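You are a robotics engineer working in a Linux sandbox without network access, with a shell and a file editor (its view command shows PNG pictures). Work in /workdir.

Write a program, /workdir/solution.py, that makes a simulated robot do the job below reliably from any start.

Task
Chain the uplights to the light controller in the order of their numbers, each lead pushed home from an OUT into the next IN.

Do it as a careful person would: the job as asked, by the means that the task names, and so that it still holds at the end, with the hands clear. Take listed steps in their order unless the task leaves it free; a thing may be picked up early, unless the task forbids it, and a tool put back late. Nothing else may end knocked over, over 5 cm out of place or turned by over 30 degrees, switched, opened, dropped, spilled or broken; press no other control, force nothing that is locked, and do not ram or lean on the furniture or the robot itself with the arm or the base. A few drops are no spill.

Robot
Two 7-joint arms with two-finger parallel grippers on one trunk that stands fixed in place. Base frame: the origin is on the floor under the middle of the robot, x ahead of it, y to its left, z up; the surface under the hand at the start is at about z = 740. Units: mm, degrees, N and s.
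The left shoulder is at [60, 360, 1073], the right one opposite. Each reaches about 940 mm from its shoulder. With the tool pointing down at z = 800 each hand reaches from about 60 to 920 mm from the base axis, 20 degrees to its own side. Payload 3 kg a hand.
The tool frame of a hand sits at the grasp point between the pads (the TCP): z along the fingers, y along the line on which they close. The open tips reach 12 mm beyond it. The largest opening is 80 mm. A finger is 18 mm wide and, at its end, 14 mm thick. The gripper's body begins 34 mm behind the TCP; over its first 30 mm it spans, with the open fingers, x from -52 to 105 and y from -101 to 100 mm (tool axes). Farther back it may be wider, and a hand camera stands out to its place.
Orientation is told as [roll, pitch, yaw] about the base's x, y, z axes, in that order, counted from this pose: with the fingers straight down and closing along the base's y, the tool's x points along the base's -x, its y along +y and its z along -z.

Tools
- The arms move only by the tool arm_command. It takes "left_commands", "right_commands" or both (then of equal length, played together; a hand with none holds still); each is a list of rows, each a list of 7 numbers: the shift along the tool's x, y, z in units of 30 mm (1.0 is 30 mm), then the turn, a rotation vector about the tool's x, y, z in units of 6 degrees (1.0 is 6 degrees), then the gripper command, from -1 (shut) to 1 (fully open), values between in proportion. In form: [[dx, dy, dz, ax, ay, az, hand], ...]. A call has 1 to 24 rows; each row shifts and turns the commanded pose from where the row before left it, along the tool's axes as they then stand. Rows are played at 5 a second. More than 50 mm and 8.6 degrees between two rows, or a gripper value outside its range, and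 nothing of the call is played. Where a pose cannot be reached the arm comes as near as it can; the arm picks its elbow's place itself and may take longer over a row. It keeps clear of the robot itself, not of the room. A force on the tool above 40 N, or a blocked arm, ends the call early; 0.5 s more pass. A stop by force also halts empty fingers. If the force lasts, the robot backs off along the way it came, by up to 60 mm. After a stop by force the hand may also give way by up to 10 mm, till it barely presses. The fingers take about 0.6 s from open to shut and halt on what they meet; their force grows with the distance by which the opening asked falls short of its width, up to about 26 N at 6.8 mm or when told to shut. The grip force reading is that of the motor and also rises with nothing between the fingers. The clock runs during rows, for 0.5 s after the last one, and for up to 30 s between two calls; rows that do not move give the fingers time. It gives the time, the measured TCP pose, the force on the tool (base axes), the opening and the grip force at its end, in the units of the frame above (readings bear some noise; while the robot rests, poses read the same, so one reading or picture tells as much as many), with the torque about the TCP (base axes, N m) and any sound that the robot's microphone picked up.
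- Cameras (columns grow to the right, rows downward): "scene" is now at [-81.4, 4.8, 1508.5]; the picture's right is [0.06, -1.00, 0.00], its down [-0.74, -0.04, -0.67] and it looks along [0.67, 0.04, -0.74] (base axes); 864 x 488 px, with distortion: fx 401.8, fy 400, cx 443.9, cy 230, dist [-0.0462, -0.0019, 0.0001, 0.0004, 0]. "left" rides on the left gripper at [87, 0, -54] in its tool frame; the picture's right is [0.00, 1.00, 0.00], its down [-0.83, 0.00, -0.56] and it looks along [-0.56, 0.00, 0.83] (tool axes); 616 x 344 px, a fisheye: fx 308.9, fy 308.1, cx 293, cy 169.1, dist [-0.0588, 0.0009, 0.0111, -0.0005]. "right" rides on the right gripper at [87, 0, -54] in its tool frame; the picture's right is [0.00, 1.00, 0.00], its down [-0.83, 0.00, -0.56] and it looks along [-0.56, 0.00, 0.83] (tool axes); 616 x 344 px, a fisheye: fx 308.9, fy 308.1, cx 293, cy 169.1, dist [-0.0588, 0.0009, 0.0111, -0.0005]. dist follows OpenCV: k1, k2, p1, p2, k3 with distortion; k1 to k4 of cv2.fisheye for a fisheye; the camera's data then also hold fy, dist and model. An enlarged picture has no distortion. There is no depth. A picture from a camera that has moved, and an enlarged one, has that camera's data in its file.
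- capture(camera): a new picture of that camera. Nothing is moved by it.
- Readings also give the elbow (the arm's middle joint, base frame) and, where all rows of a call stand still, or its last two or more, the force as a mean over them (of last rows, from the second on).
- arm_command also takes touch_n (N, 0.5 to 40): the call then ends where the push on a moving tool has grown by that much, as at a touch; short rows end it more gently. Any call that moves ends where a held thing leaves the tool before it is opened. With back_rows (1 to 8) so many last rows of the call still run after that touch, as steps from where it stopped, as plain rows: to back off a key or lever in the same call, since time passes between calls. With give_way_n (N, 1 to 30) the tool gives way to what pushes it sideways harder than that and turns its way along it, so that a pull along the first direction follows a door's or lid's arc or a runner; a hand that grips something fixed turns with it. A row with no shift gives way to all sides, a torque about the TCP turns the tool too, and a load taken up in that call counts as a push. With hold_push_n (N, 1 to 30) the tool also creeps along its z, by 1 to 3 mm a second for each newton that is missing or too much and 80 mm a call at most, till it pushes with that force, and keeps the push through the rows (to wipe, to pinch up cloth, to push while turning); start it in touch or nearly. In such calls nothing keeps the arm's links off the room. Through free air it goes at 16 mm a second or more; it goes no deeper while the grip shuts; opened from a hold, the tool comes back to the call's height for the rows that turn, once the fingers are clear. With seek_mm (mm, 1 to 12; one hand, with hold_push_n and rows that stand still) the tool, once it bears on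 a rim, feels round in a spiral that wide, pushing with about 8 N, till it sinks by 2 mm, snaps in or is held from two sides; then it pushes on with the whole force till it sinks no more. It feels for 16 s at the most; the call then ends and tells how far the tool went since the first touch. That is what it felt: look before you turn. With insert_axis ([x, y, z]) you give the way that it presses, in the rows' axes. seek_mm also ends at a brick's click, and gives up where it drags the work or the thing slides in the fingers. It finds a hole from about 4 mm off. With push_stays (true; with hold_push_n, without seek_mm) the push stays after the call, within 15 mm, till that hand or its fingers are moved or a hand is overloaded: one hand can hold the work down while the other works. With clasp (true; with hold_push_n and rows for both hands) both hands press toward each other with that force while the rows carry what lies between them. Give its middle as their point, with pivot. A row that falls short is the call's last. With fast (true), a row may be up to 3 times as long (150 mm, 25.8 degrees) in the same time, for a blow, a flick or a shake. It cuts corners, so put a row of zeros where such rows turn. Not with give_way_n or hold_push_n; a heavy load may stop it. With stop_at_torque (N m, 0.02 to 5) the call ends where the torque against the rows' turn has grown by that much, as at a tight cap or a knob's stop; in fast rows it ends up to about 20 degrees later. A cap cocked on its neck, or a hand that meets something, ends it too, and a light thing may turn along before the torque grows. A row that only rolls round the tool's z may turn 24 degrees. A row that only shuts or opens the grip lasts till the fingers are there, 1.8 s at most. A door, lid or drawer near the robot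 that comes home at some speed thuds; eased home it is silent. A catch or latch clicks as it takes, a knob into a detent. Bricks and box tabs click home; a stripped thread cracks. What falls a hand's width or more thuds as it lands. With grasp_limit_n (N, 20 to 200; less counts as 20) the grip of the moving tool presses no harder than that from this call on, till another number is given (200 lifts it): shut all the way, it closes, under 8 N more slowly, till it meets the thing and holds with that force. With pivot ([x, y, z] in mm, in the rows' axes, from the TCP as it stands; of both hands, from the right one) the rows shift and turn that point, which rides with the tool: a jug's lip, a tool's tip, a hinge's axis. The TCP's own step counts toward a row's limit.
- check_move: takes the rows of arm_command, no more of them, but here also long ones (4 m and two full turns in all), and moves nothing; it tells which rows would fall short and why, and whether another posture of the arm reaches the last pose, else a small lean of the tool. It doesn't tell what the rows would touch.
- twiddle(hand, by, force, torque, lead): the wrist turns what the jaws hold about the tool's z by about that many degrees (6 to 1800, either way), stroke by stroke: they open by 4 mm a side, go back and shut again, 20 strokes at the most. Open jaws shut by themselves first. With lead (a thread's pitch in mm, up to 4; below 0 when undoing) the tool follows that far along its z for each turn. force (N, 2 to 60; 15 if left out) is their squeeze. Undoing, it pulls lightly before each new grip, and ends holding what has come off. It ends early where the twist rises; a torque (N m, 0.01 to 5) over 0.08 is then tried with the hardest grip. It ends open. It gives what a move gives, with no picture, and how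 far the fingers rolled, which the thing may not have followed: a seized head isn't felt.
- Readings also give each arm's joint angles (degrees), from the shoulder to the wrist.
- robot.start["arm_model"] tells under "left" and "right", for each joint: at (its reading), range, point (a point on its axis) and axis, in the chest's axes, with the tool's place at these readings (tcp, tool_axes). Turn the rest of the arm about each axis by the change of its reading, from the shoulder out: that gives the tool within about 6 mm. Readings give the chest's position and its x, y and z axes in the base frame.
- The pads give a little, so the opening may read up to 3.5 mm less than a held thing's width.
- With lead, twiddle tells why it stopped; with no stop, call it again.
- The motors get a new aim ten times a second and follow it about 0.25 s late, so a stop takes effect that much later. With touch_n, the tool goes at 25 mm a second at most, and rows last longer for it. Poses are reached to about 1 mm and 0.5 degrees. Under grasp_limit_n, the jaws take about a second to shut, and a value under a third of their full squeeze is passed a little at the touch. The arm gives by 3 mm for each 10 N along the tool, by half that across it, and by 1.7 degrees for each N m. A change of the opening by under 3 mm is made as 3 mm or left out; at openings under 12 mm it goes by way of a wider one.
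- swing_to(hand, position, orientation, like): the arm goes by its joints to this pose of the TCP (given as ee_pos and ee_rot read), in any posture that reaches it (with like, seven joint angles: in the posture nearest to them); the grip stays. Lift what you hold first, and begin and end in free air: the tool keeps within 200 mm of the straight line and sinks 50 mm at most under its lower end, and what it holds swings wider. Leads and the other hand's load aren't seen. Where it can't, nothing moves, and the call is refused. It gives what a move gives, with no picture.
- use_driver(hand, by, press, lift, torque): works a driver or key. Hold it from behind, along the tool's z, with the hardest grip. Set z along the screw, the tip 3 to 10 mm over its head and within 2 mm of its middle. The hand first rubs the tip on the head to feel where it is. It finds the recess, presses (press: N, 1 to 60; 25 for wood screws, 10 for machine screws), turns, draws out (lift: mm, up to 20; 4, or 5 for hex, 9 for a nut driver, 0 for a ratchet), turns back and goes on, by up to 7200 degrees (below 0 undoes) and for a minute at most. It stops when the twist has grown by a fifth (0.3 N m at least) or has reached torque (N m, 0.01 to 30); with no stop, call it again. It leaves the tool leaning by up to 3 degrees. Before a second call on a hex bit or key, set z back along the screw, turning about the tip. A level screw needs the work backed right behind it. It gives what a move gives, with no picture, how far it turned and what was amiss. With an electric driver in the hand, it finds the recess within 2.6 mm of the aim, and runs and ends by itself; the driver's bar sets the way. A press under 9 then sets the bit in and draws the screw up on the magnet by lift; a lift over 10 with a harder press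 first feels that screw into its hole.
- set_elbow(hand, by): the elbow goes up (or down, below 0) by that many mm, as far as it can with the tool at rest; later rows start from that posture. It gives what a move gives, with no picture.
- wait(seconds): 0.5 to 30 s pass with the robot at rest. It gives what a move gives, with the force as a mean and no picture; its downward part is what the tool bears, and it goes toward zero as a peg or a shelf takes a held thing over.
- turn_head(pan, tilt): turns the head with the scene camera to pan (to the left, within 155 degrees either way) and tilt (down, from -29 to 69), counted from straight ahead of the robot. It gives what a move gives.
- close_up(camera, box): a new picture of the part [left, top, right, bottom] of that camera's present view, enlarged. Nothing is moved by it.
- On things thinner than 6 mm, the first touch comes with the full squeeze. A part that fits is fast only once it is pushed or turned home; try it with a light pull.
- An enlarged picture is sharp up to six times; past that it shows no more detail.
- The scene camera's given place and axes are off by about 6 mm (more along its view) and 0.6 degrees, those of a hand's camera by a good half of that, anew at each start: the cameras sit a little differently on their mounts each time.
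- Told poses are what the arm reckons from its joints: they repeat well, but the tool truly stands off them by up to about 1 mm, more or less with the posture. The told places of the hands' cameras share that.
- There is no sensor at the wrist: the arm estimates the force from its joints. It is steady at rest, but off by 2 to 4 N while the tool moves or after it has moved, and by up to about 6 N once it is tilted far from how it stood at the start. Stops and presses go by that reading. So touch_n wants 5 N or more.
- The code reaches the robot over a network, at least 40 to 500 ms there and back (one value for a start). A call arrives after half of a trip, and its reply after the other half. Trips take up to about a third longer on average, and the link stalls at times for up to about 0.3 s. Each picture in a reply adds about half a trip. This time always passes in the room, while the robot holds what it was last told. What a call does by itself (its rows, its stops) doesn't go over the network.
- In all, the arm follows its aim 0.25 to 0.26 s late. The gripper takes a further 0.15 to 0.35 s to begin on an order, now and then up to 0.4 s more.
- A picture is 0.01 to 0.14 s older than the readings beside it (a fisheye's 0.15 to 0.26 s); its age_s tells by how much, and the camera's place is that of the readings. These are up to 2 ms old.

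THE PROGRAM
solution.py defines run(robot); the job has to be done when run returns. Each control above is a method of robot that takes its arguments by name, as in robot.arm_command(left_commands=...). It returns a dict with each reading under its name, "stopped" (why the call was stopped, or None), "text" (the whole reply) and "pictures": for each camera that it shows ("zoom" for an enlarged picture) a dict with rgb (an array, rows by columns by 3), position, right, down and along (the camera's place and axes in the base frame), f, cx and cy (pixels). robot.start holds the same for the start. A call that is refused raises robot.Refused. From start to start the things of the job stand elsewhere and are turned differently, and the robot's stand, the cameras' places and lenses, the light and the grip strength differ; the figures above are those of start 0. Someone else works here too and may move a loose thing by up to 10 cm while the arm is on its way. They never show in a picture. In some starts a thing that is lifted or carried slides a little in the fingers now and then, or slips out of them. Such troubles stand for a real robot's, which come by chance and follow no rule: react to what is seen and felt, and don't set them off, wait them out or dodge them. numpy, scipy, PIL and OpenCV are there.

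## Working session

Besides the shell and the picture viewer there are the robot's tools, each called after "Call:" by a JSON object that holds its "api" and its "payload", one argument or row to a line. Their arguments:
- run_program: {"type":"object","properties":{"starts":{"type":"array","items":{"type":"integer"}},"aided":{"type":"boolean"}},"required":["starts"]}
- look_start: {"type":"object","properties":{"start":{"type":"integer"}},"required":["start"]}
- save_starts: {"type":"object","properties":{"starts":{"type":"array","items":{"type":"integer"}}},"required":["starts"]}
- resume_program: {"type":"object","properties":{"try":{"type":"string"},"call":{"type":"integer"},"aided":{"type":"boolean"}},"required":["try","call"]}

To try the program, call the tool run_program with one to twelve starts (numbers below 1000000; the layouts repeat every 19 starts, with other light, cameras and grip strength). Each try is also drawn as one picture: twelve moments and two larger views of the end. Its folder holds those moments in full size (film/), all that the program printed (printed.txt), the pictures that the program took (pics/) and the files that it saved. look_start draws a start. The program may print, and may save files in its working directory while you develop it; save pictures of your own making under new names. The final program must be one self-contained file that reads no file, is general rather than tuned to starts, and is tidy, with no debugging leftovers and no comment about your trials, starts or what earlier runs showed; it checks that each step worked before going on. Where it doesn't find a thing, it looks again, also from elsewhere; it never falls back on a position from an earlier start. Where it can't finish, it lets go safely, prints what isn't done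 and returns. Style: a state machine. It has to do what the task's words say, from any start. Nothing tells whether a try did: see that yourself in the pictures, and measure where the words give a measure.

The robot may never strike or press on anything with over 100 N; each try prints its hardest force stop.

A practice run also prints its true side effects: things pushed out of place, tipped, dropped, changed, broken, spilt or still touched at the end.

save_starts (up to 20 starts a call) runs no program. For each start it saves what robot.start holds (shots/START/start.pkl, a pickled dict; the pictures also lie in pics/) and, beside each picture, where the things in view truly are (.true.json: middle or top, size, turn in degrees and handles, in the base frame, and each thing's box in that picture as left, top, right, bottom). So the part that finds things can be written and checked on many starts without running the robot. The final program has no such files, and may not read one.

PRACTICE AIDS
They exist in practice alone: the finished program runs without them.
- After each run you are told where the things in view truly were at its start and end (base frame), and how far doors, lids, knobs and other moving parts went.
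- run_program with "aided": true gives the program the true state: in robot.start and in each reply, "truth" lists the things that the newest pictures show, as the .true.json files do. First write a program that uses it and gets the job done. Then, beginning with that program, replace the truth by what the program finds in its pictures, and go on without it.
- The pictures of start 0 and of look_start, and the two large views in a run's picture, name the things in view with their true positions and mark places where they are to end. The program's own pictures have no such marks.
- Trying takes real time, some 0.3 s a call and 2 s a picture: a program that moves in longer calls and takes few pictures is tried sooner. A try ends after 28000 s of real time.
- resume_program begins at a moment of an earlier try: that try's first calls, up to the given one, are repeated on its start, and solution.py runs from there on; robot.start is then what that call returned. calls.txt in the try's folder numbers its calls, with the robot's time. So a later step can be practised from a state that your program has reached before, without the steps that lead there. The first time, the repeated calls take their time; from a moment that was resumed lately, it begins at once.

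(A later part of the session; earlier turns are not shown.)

View /workdir/v/a.png

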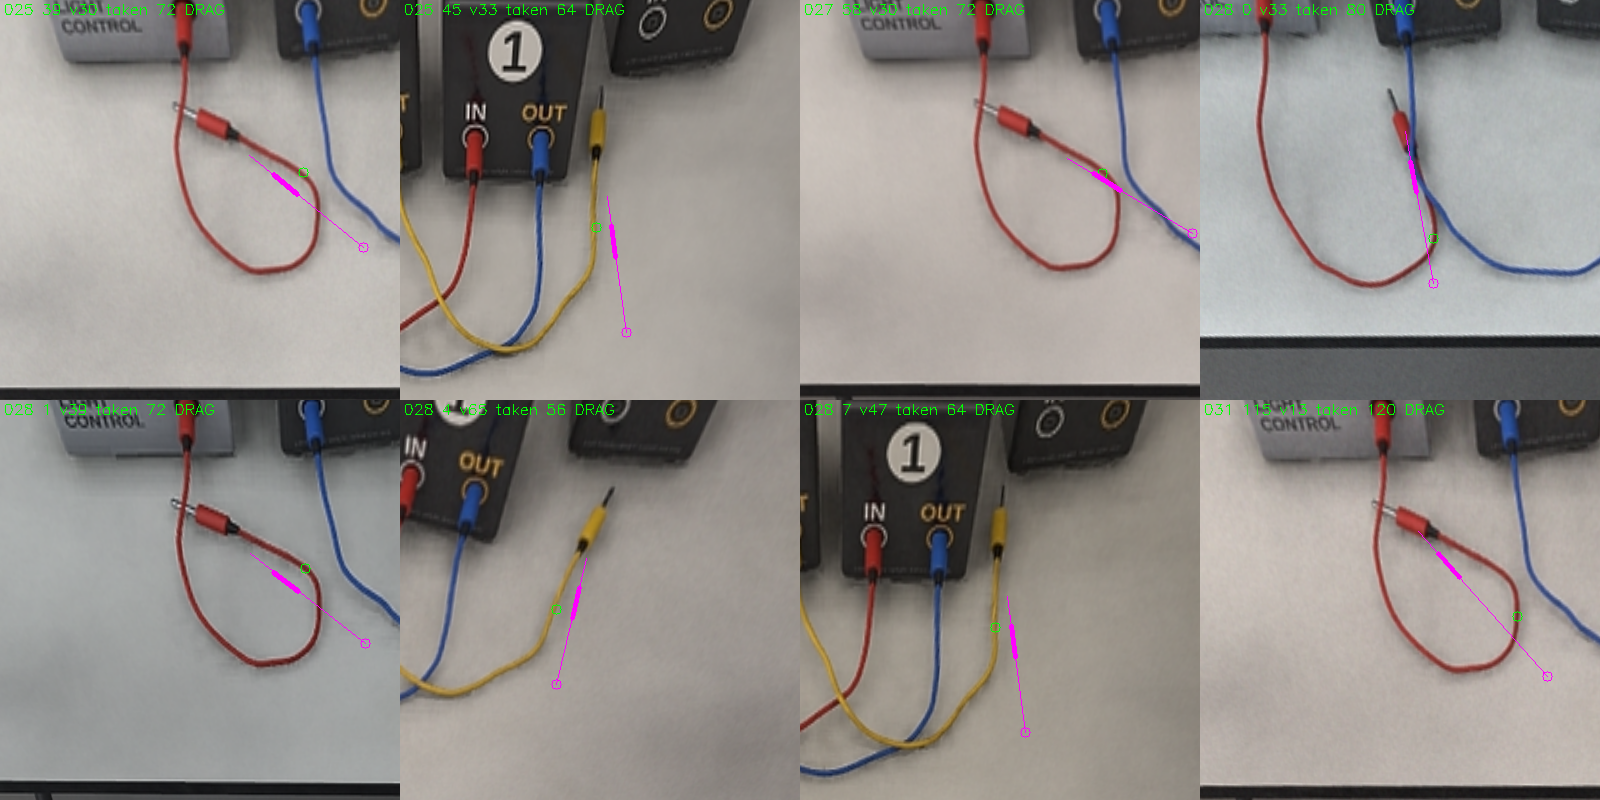

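```bash
cd /workdir && ls && cat dev/build.sh && wc -l src/*.py
```

```text
__pycache__
dev
log.txt
pics
runs
shots
solution.py
src
start0
v
#!/bin/sh
cd /workdir; if [ "$1" = final ]; then cat src/p*.py > solution.py; else cat src/p*.py dev/wrap.py $1 > solution.py; fi; python3 -m py_compile solution.py && wc -l solution.py
  406 src/p1_vision.py
  211 src/p2_fit.py
  405 src/p3_arm.py
  141 src/p4_bench.py
  153 src/p5_grasp.py
  321 src/p6_plan.py
  304 src/p7_job.py
 1941 total
```

```bash
cd /workdir && diff -ru /tmp/src_029 src | head -400
```

```text
diff -ru /tmp/src_029/p5_grasp.py src/p5_grasp.py
--- /tmp/src_029/p5_grasp.py	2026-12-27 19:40:28.284675930 +0000
+++ src/p5_grasp.py	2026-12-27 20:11:22.111635331 +0000
@@ -2,7 +2,7 @@
 
 # ---------------------------------------------------------------- where to take a plug and where to lay it
 
-SLACK_TETHER, TETHER, CORD_STEP = 310.0, 370.0, 8.0
+SLACK_TETHER, TETHER, CORD_STEP, STIFF_CORD = 310.0, 370.0, 8.0, 45.0
 FOOTPRINT = np.array([15.0, -25.0, -50.0])
 
 
@@ -10,12 +10,14 @@
     """A way to take a plug at a point that lies so far along its lead, where that will then run toward yaw.
 
     With a proper grasp the plug can be pushed home; the others will do to lay it elsewhere.
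-    Jaws that come askew turn the plug as they shut, and a cord that is lifted straightens."""
+    Jaws that come askew turn the plug as they shut, and a cord that is lifted straightens.
+    A plug would dangle from a longer piece of cord and twist it, so it is then only dragged."""
 
     def __init__(self, plug, point, along, yaw, tilt, flip, cost):
         self.plug, self.point, self.yaw, self.tilt = plug, point, wrap(yaw + flip), tilt
         self.proper = along == GRIP_POINT
         self.cord_taken = max(-along - BARREL - BOOT, 0.0)
+        self.drags = self.cord_taken > STIFF_CORD
         self.thickness = 2 * (CORD_RADIUS if self.cord_taken else PIN_RADIUS if along > 0.0 else BARREL_RADIUS)
         skew = 0.0 if self.cord_taken else abs(wrap(yaw - plug.yaw))
         self.opening, self.cost = self.thickness + 11.0 + 0.3 * skew, cost + skew / 10.0 + flip / 360.0
@@ -24,11 +26,19 @@
         self.pose = at_height((point - ahead, axes), TABLE + height)
         self.hold = Hold(Plug(plug.colour, point - along * heading(yaw), heading(yaw)), self.pose)
 
-    def turned_toward(self, direction):
-        """The plug's axis when the hand has turned it as far toward a direction as it can."""
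+    def spots(self, inward):
+        """The fronts and axes that the plug can be given: turned inward as far as may be, or trailing its cord."""
+        shifts = level_grid((-300.0, 301.0), (-330.0, 331.0), 0.0, 15.0).reshape(-1, 3)
+        if self.drags:
+            axes = unit(self.plug.middle - self.point - shifts)
+            fronts = self.point + shifts + (self.cord_taken + BOOT + BARREL) * axes
+            way = ((self.plug.front - fronts) * axes).sum(axis=1)
+            pulls = shifts @ unit(self.point - self.plug.middle) > 0.88 * np.linalg.norm(shifts, axis=1)
+            drawn_out = pulls & (way > 35.0) & (way < 110.0)
+            return fronts[drawn_out], axes[drawn_out]
         held = self.hold.plug(self.pose).yaw
-        yaw = np.clip(self.yaw + wrap(yaw_of(direction) - held), -MOST_YAW + 15.0, MOST_YAW - 15.0)
-        return heading(held + yaw - self.yaw)
+        yaw = np.clip(self.yaw + wrap(yaw_of(inward) - held), -MOST_YAW + 15.0, MOST_YAW - 15.0)
+        return self.plug.front + shifts, np.tile(heading(held + yaw - self.yaw), (len(shifts), 1))
 
     def pose_at(self, spot):
         """The hand's pose that lays the plug at another spot."""
@@ -114,33 +124,30 @@
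     """A grasped plug as it would lie best: near its place, on bare table, off a zone, in reach of the anchors.
 
     The first anchor is the lead's other plug; well to one side of it, the cord lies in an open bow.
-    misfit tells what else speaks against a spot."""
+    misfit tells what else speaks against a spot. If no spot will do, the answer is None."""
     plug, inward = grasp.plug, unit(np.mean([device.inward for device in bench.devices], axis=0))
-    shifts = level_grid((-300.0, 301.0), (-330.0, 331.0), TABLE + BARREL_RADIUS, 15.0).reshape(-1, 3)
-    fronts = shifts + plug.front * [1.0, 1.0, 0.0]
-    axis = grasp.turned_toward(inward)
+    fronts, axes = grasp.spots(inward)
+    footprint = np.append(FOOTPRINT, FOOTPRINT[-1] - np.arange(30.0, grasp.cord_taken, 30.0))
     cords = {colour: bench.ground.raised(points[::3], bench.anchored(colour)) for colour, points in bench.cords.items()}
     cords[plug.colour] = cords[plug.colour][apart(cords[plug.colour], anchors[0]) < 110.0]
     costs = np.linalg.norm(fronts - plug.front, axis=1) / 100.0 + np.maximum(120.0 - bench.margin(fronts), 0.0) / 10.0
     others = [other.middle for plugs in bench.loose.values() for other in plugs
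               if length(other.middle - plug.middle) > 20.0]
-    for points, room, stretch in ((np.concatenate(list(cords.values())), 50.0, FOOTPRINT),
+    for points, room, stretch in ((np.concatenate(list(cords.values())), 50.0, footprint),
                                   (zone, 60.0, FOOTPRINT), (others, 50.0, (-90.0, -130.0))):
-        gaps = np.min([apart(fronts + along * axis, points) for along in stretch], axis=0)
+        gaps = np.min([apart(fronts + along * axes, points) for along in stretch], axis=0)
         costs += np.maximum(room - gaps, 0.0) ** 2 / 200.0
     costs += np.maximum(70.0 - np.min([thing.distance(fronts) for thing in bench.obstacles], axis=0), 0.0) / 10.0
     costs += np.maximum(140.0 - side * (fronts - anchors[0]) @ np.cross(UP, inward), 0.0) / 25.0
-    held = fronts - (BARREL + BOOT + grasp.cord_taken) * axis
+    held = fronts - (BARREL + BOOT + grasp.cord_taken) * axes
     for anchor in anchors:
         costs += np.maximum(apart(held, anchor) + grasp.cord_taken - SLACK_TETHER, 0.0) ** 2 / 400.0
     least, best = 60.0, None
     for index in np.argsort(costs):
         if costs[index] >= least:
             break
-        spot = Plug(plug.colour, fronts[index], axis)
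+        spot = Plug(plug.colour, fronts[index], axes[index])
         cost = costs[index] + misfit(spot)
         if cost < least:
             least, best = cost, spot
-    if best is None:
-        raise Setback("there is no room for the %s plug" % plug.colour)
     return best
diff -ru /tmp/src_029/p6_plan.py src/p6_plan.py
--- /tmp/src_029/p6_plan.py	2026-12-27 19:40:28.284812831 +0000
+++ src/p6_plan.py	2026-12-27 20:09:15.713874626 +0000
@@ -3,7 +3,7 @@
 # ---------------------------------------------------------------- what to do next
 
 NEAREST_TO_FACE = 24.7
-IN_THE_WAY, MOST_CLEARINGS = 30.0, 2
+IN_THE_WAY, MOST_CLEARINGS = 30.0, 3
 CRAMPED, ROOMY = 4.5, 7.0
 NUDGE_TILT, FINGER_LEAD, FEET_RADIUS, MOST_NUDGED = 45.0, 15.0, 75.0, 45.0
 
@@ -89,28 +89,36 @@
             self.postures = self.arm.linkage.best_postures([self.arm.overview(self.plug)] * 2, self.arm.angles)[1]
 
     def choose_grasp(self, cord, clutter, failed):
-        """Chooses the grasp, the way to lift the plug, and where and how to lay it if it isn't pushed in."""
-        obstacles = self.bench.obstacles
-        self.grasp = grasp = best_grasp(grasps_of(self.plug, cord), self.arm, obstacles, clutter, failed)
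-        if grasp is None:
+        """Chooses how to take the plug."""
+        self.grasp = best_grasp(grasps_of(self.plug, cord), self.arm, self.bench.obstacles, clutter, failed)
+        if self.grasp is None:
             raise Setback("the %s plug can't be taken" % self.plug.colour)
-        self.shifting = self.shifting or not grasp.proper
-        shedding, height = grasp.shedding(clutter, self.slack_behind()), self.carry_height()
+        self.shifting = self.shifting or not self.grasp.proper
+
+    def choose_way(self, clutter):
+        """Chooses how to lift the plug, and how to lay it down if it isn't pushed in."""
+        grasp, obstacles, spot = self.grasp, self.bench.obstacles, self.spot()
+        place, height = grasp.pose_at(spot), CARRY_HEIGHT + 1.2 * grasp.cord_taken
+        if grasp.drags:
+            self.lifting, self.lowering = [shifted(grasp.pose, 12.0 * UP)], [shifted(place, 12.0 * UP)] * 2 + [place]
+            return
+        shedding = grasp.shedding(clutter, self.slack_behind())
         if shedding and path_clearance([grasp.pose] + shedding, self.thickness, obstacles) > 4.0:
             self.lifting = shedding + [at_height((shedding[-1][0], grasp.pose[1]), height)]
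         else:
             self.lifting = way_up(grasp.pose, height, self.thickness, obstacles, grasp.hold)
-        side = np.sign((self.seat if self.bench.anchored(self.plug.colour) else self.plug).tail[1] - self.anchors[0][1])
-        spot = free_spot(self.bench, grasp, self.anchors, side, self.zone, self.misfit) if self.shifting else self.plug
-        place = grasp.pose_at(spot)
         near, top = way_up(place, height, self.thickness, obstacles, grasp.hold)
         self.lowering = [shifted(top, 0.8 * grasp.cord_taken * spot.axis), near, place]
 
-    def carry_height(self):
-        """High enough for a plug that hangs from the fingers by its cord, as far as the rest of the cord allows."""
-        taken, anchor = self.grasp.cord_taken, self.anchors[0]
-        spare = (TETHER - taken) ** 2 - length((self.grasp.point - anchor)[:2]) ** 2
-        return float(np.clip(anchor[2] + np.sqrt(max(spare, 0.0)), CARRY_HEIGHT, CARRY_HEIGHT + 1.2 * taken))
+    def spot(self):
+        """Where to lay the plug. One that comes back from its socket goes to a new place, for a different next try."""
+        end = self.seat if self.bench.anchored(self.plug.colour) else self.plug
+        side = np.sign(end.tail[1] - self.anchors[0][1])
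+        zone = self.zone if self.shifting else np.vstack([self.zone, self.plug.middle])
+        spot = free_spot(self.bench, self.grasp, self.anchors, side, zone, self.misfit)
+        if spot is None and self.shifting:
+            raise Setback("there is no room for the %s plug" % self.plug.colour)
+        return spot or self.plug
 
     def slack_behind(self):
         """How far the grasped point can be drawn back before the cord comes taut."""
diff -ru /tmp/src_029/p7_job.py src/p7_job.py
--- /tmp/src_029/p7_job.py	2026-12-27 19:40:28.285683196 +0000
+++ src/p7_job.py	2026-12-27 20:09:15.715267178 +0000
@@ -5,7 +5,7 @@
 HEAD_DIRECTIONS = [(0.0, 45.0), (14.0, 51.0), (-14.0, 51.0), (0.0, 38.0)]
 CALIBRATION_SIGHTS = [(-15.0, 55.0), (40.0, 55.0), (40.0, 32.0), (-15.0, 32.0)]
 PITCH_DOUBTS = (0.0, 2.2, -2.2, -4.4)
-MOST_SETBACKS, MOST_ERRANDS = 14, 40
+MOST_SETBACKS, MOST_ERRANDS = 20, 50
 
 
 class Job:
@@ -16,7 +16,7 @@
         self.head = Head(self.line)
         self.arms = [Arm(self.line, name) for name in HANDS]
         self.bench, self.errand, self.nudge, self.calibrated = None, None, None, False
-        self.snapped, self.pushed, self.blocked, self.cramped, self.failed = set(), [], [], [], []
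+        self.snapped, self.pushed, self.blocked, self.cramped, self.retaken, self.failed = set(), [], [], [], [], []
         self.setbacks, self.errands, self.clearings, self.nudged = 0, 0, [0] * len(CHAIN), [0.0] * (len(CHAIN) + 1)
 
     def run(self):
@@ -126,7 +126,7 @@
         return self.let_go
 
     def inspect(self):
-        """Looks at the plug from above and chooses how to take it."""
+        """Looks at the plug from above and chooses a grasp, which counts as failed until the plug is lifted."""
         errand, bench = self.errand, self.bench
         arm, colour, middle = errand.arm, errand.plug.colour, errand.plug.middle
         arm.swing(arm.overview(errand.plug), errand.postures)
@@ -137,7 +137,10 @@
             raise Setback("the %s plug isn't where it was" % colour)
         errand.plug = fit_plug(view, found[0], (3.0, 3.0, 0.1, 0.1, 5.0), (3.0, 1.5))[0]
         cord = cord_from(errand.plug, ground.points()[colour])
-        errand.choose_grasp(cord, clutter_round(errand.plug, cord, ground, bench), self.failed)
+        clutter = clutter_round(errand.plug, cord, ground, bench)
+        errand.choose_grasp(cord, clutter, self.failed)
+        self.failed.append(errand.grasp.pose)
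+        errand.choose_way(clutter)
         arm.prepare(errand.way())
         return self.take
 
@@ -161,7 +164,6 @@
         """Takes the plug and lifts it."""
         errand = self.errand
         arm, grasp = errand.arm, errand.grasp
-        self.failed.append(grasp.pose)
         self.close_on(grasp.pose, grasp.opening, errand.plug.colour)
         errand.hold = grasp.hold
         arm.move(*errand.lifting, step=20.0)
@@ -171,7 +173,7 @@
         return self.lay_down if errand.shifting else self.aim
 
     def lay_down(self):
-        """Lays the plug where it can be taken well, or back where it was."""
+        """Lays the plug where it can be taken well."""
         errand, obstacles = self.errand, self.bench.obstacles
         arm, hold, errand.hold = errand.arm, errand.hold, None
         top, near, place = errand.lowering
@@ -180,7 +182,10 @@
         return self.let_go
 
     def aim(self):
-        """Measures the socket and the plug in one picture, in front of the device's plain face."""
+        """Measures the socket and the plug in one picture, in front of the device's plain face.
+
+        A plug that can't be made out is laid down and taken anew. If its cord hides it once more, the
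+        pin has to feel for the socket."""
         errand, bench = self.errand, self.bench
         arm, device, hold = errand.arm, errand.device, errand.hold
         arm.move(*route(arm.pose, errand.aiming(hold), errand.thickness, bench.obstacles, hold), step=20.0)
@@ -194,9 +199,11 @@
             raise Setback("%s isn't where it was" % device)
         bench.devices[device.number] = located
         plug, share = fit_held(view, expected)
-        if share < 0.5 or abs(plug.axis[2]) > 0.17:
-            raise Setback("the %s plug sits badly in the fingers" % plug.colour)
-        errand.hold = Hold(plug, arm.pose)
+        if share >= 0.5 and abs(plug.axis[2]) < 0.17:
+            errand.hold = Hold(plug, arm.pose)
+        elif share >= 0.5 or errand.socket not in self.retaken:
+            self.retaken.append(errand.socket)
+            raise Setback("the %s plug is hidden or sits badly in the fingers" % plug.colour)
         return self.enter
 
     def enter(self):
```

```bash
cd /workdir && cat dev/wrap.py && dev/build.sh
```

```text
# ======== dev wrapper (logging only) ========
import pickle, time, traceback, builtins
_log = open('log.txt', 'w'); _n = [0]; _calls = [0]; _truth = {}; _job = [None]; _quiet = [0]
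def L(*a):
    _log.write(' '.join(np.array2string(x, precision=1, suppress_small=True, floatmode='fixed') if isinstance(x, np.ndarray) else '%.2f' % x if isinstance(x, (float, np.floating)) else str(x) for x in a) + '\n'); _log.flush()
def print(*a):
    L('PRINT', *a); builtins.print(*a)
def _near(name, p):
    c = [a for a in _truth.get('now', []) if a['name'] == name]
    if not c: return None
    return min(c, key=lambda a: np.linalg.norm(np.array(a['centre']) - p))
def _tdev(d):
    a = _near('uplight' if d.kind == 'uplight' else 'light controller', d.middle)
    if a is None or length((np.array(a['centre']) - d.middle)[:2]) > 60: return ''
    return 'err %s yaw %.1f' % (np.round((d.middle - a['centre'])[:2], 1), wrap(d.yaw - a['yaw'] - 90))
def _tplug(p):
    a = _near(p.colour + ' plug', p.at(-7))
    if a is None: return ''
    return 'err %s yaw %.1f tilt %s' % (np.round((p.at(-7) - a['centre']) @ p.frame, 1), wrap(p.yaw - a['yaw'] - 90), a.get('tilt'))
class _Robot:
    def __init__(s, r): s.r, s.start, s.Refused = r, r.start, r.Refused; _truth['now'] = r.start.get('truth', [])
    def __getattr__(s, name):
        def call(**kw):
            _calls[0] += 1
            try: rep = getattr(s.r, name)(**kw)
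            except s.Refused as e: L('   ! refused', name, e); raise
            if rep.get('truth'): _truth['now'] = rep['truth']
            if rep.get('stopped') or rep.get('heard'): L('   !', name, '#%d' % _calls[0], rep.get('stopped'), rep.get('heard'))
            return rep
        return call
_vi = View.__init__
def _view(s, picture, frame, mount):
    _vi(s, picture, frame, mount)
    if _job[0] and not any(picture is a.first_picture for a in _job[0].arms):
        _n[0] += 1; s.n = _n[0]
        pickle.dump(dict(picture=picture, frame=frame, mount=mount, truth=_truth.get('now')), open('v%d.pkl' % _n[0], 'wb'))
        cv2.imwrite('v%d.jpg' % _n[0], picture['rgb'][:, :, ::-1]); L('   view', _n[0])
View.__init__ = _view
def _wrap(name, tell):
    f = globals()[name]
    def g(*a, **k):
        r = f(*a, **k)
        if not _quiet[0]: L('  ', name, *tell(r, *a))
        return r
    globals()[name] = g
_wrap('locate_device', lambda r, v, d, *a: (r[0].kind, r[0].origin, r[0].yaw, 'share', r[1], 'moved', r[0].origin - d.origin, r[0].yaw - d.yaw, _tdev(r[0])))
_wrap('calibrate_hand', lambda r, *a: (np.round(r[0], 2).tolist(), r[1].origin, r[1].yaw, r[2], _tdev(r[1])))
_wrap('calibrate_head', lambda r, *a: (np.round(r[0], 2).tolist(), r[1]))
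_wrap('fit_plug', lambda r, v, p, *a: ('(held)', r[1]) if len(a) > 2 else (r[0].front, r[0].yaw, 'share', r[1], 'moved', (r[0].front - p.front) @ p.frame, 'pitch', float(np.degrees(np.arcsin(r[0].axis[2]))), 'dyaw', r[0].yaw - p.yaw, _tplug(r[0]), '| prior', _tplug(p)))
_wrap('roll_and_twist', lambda r, h, s, o: (*r, 'clear', min(clearance(h.pose(s.front, s.yaw, r[0] + t), 14.4, o) for t in (-r[1], r[1]))))
_wrap('best_grasp', lambda r, g, a, o, c, f: (r.point, r.yaw, r.tilt, r.thickness, 'cost', r.cost, 'PROPER' if r.proper else 'skew %d' % wrap(r.yaw - r.plug.yaw), 'gap', r.gap(c), 'clear', clearance(r.pose, r.opening, o)) if r else (None, [(a.reaches(x.pose), round(x.gap(c)), round(clearance(x.pose, x.opening, o))) for x in g[:5]]))
_wrap('fit_held', lambda r, v, p: (r[0].front, 'share', r[1], 'moved', (r[0].front - p.front) @ p.frame, 'pitch', float(np.degrees(np.arcsin(r[0].axis[2]))), _tplug(r[0])))
_wrap('free_spot', lambda r, *a: (r.front, r.yaw) if r else (None,))
_bi = Bench.__init__
def _bench(s, *a):
    _quiet[0] = 1
    try: _bi(s, *a)
    finally: _quiet[0] = 0
    L('   devices', *['%d:%s %.1f (%s)' % (d.number, np.round(d.origin[:2]).astype(int).tolist(), d.yaw, _tdev(d)) for d in s.devices])
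    L('   edge', s.edge, 'wall', s.wall.y, 'plugged', [(k, p.colour, round(s.gap(k), 1)) for k, p in s.plugged.items()])
    for c in s.loose:
        for p in s.loose[c]: L('   loose', c, p.front, p.yaw, _tplug(p))
Bench.__init__ = _bench
_tr = Arm.trace
def _trace(s, poses, **o):
    r = _tr(s, poses, **o); j = _job[0]; e = j.errand
    if j.state in ('push', 'enter') and e.unloaded is not None and e.hold and e.depth > -8:
        seat = e.seat; p = e.hold.plug(s.pose)
        L('     #%d d' % _calls[0], e.depth, 'off', ((p.at(GRIP_POINT) - seat.front) @ seat.frame)[1:], 'F', (e.unloaded - s.read('ft_force')) @ seat.frame, *(('op', s.opening) if abs(s.opening - 13.8) > .25 else ()), _tplug(p), '|', _tdev(e.device))
    return r
Arm.trace = _trace
_bp = Linkage.best_postures
def _post(s, path, present):
    t = time.process_time(); r = _bp(s, path, present); L('   posture', 'L' if s.shoulder[1] > 0 else 'R', r[0], len(r[1]), 'cpu', time.process_time() - t); return r
Linkage.best_postures = _post
_sw = Arm.swing
def _swing(s, pose, angles):
    t = s.line.reading['clock']; _sw(s, pose, angles); L('   swing', s.name, pose[0], 'J', s.angles.round().astype(int).tolist(), 'off', [int(np.abs(s.angles - a).max()) for a in angles], 'dt', s.line.reading['clock'] - t)
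Arm.swing = _swing
_cg = Errand.choose_way
def _choose(s, *a):
    _cg(s, *a); L('   shifting', s.shifting, 'lifting', len(s.lifting), 'place', s.lowering[-1][0], 'top', s.lowering[0][0], 'DRAG' * int(s.grasp.drags))
Errand.choose_way = _choose
_lu = Bench.lies_under
def _under(s, a, b):
    r = _lu(s, a, b); L('   under', r) if r else 0; return r
Bench.lies_under = _under
_pe = Plan.errand
def _errand(s):
    e = _pe(s); L('   errand', e.plug.colour, e.plug.front[:2], e.plug.yaw, e.socket, 'aside' if e.shifting else '', [[int(apart(p.at(FOOTPRINT), s.zones[i]).min()) for p in s.loose(i)] for i in range(3)]); return e
Plan.errand = _errand
_bn = best_nudge
def best_nudge(bench, socket, arms, nudged):
    _quiet[0] = 1; t = time.process_time()
    try: r = _bn(bench, socket, arms, nudged)
    finally: _quiet[0] = 0
    L('   nudge for', socket, *((r.before.number, r.start, r.shift, 'moved', r.moved, 'to', r.device.origin, r.device.yaw, r.arm.name) if r else (None,)), 'cpu', time.process_time() - t); return r
_ra = room_at
def room_at(*a):
    q = _quiet[0]; _quiet[0] = 1
    try: return _ra(*a)
    finally: _quiet[0] = q
MOST_SETBACKS = 8
def _state(name):
    f = getattr(Job, name)
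    def g(s):
        _job[0] = s; s.state = name; e = s.errand
        L('==', name, '#%d' % _calls[0], 't', float(s.line.reading['clock']), *((e.arm.name, e.socket, e.plug.colour, 'J', e.arm.angles.round().astype(int).tolist(), 'op', e.arm.opening) if e and e.arm else ()))
        if name == 'survey': pickle.dump(dict(mounts=[a.mount for a in s.arms], head=s.head.mount, snapped=s.snapped, pushed=s.pushed), open('state%d.pkl' % _calls[0], 'wb'))
        try: return f(s)
        except Exception as x:
            if not isinstance(x, Setback): L(traceback.format_exc())
            raise
    g.__name__ = name; setattr(Job, name, g)
for _name in [k for k in ('survey search make_room calibrate plan inspect take lay_down aim enter push take_again let_go recover report withdraw pull_out relocate put_back fetch').split() if hasattr(Job, k)]: _state(_name)
def run(robot):
    t = time.time()
    try: Job(_Robot(robot)).run()
    except Exception: L(traceback.format_exc()); raise
    L('real', time.time() - t)
2063 solution.py
```

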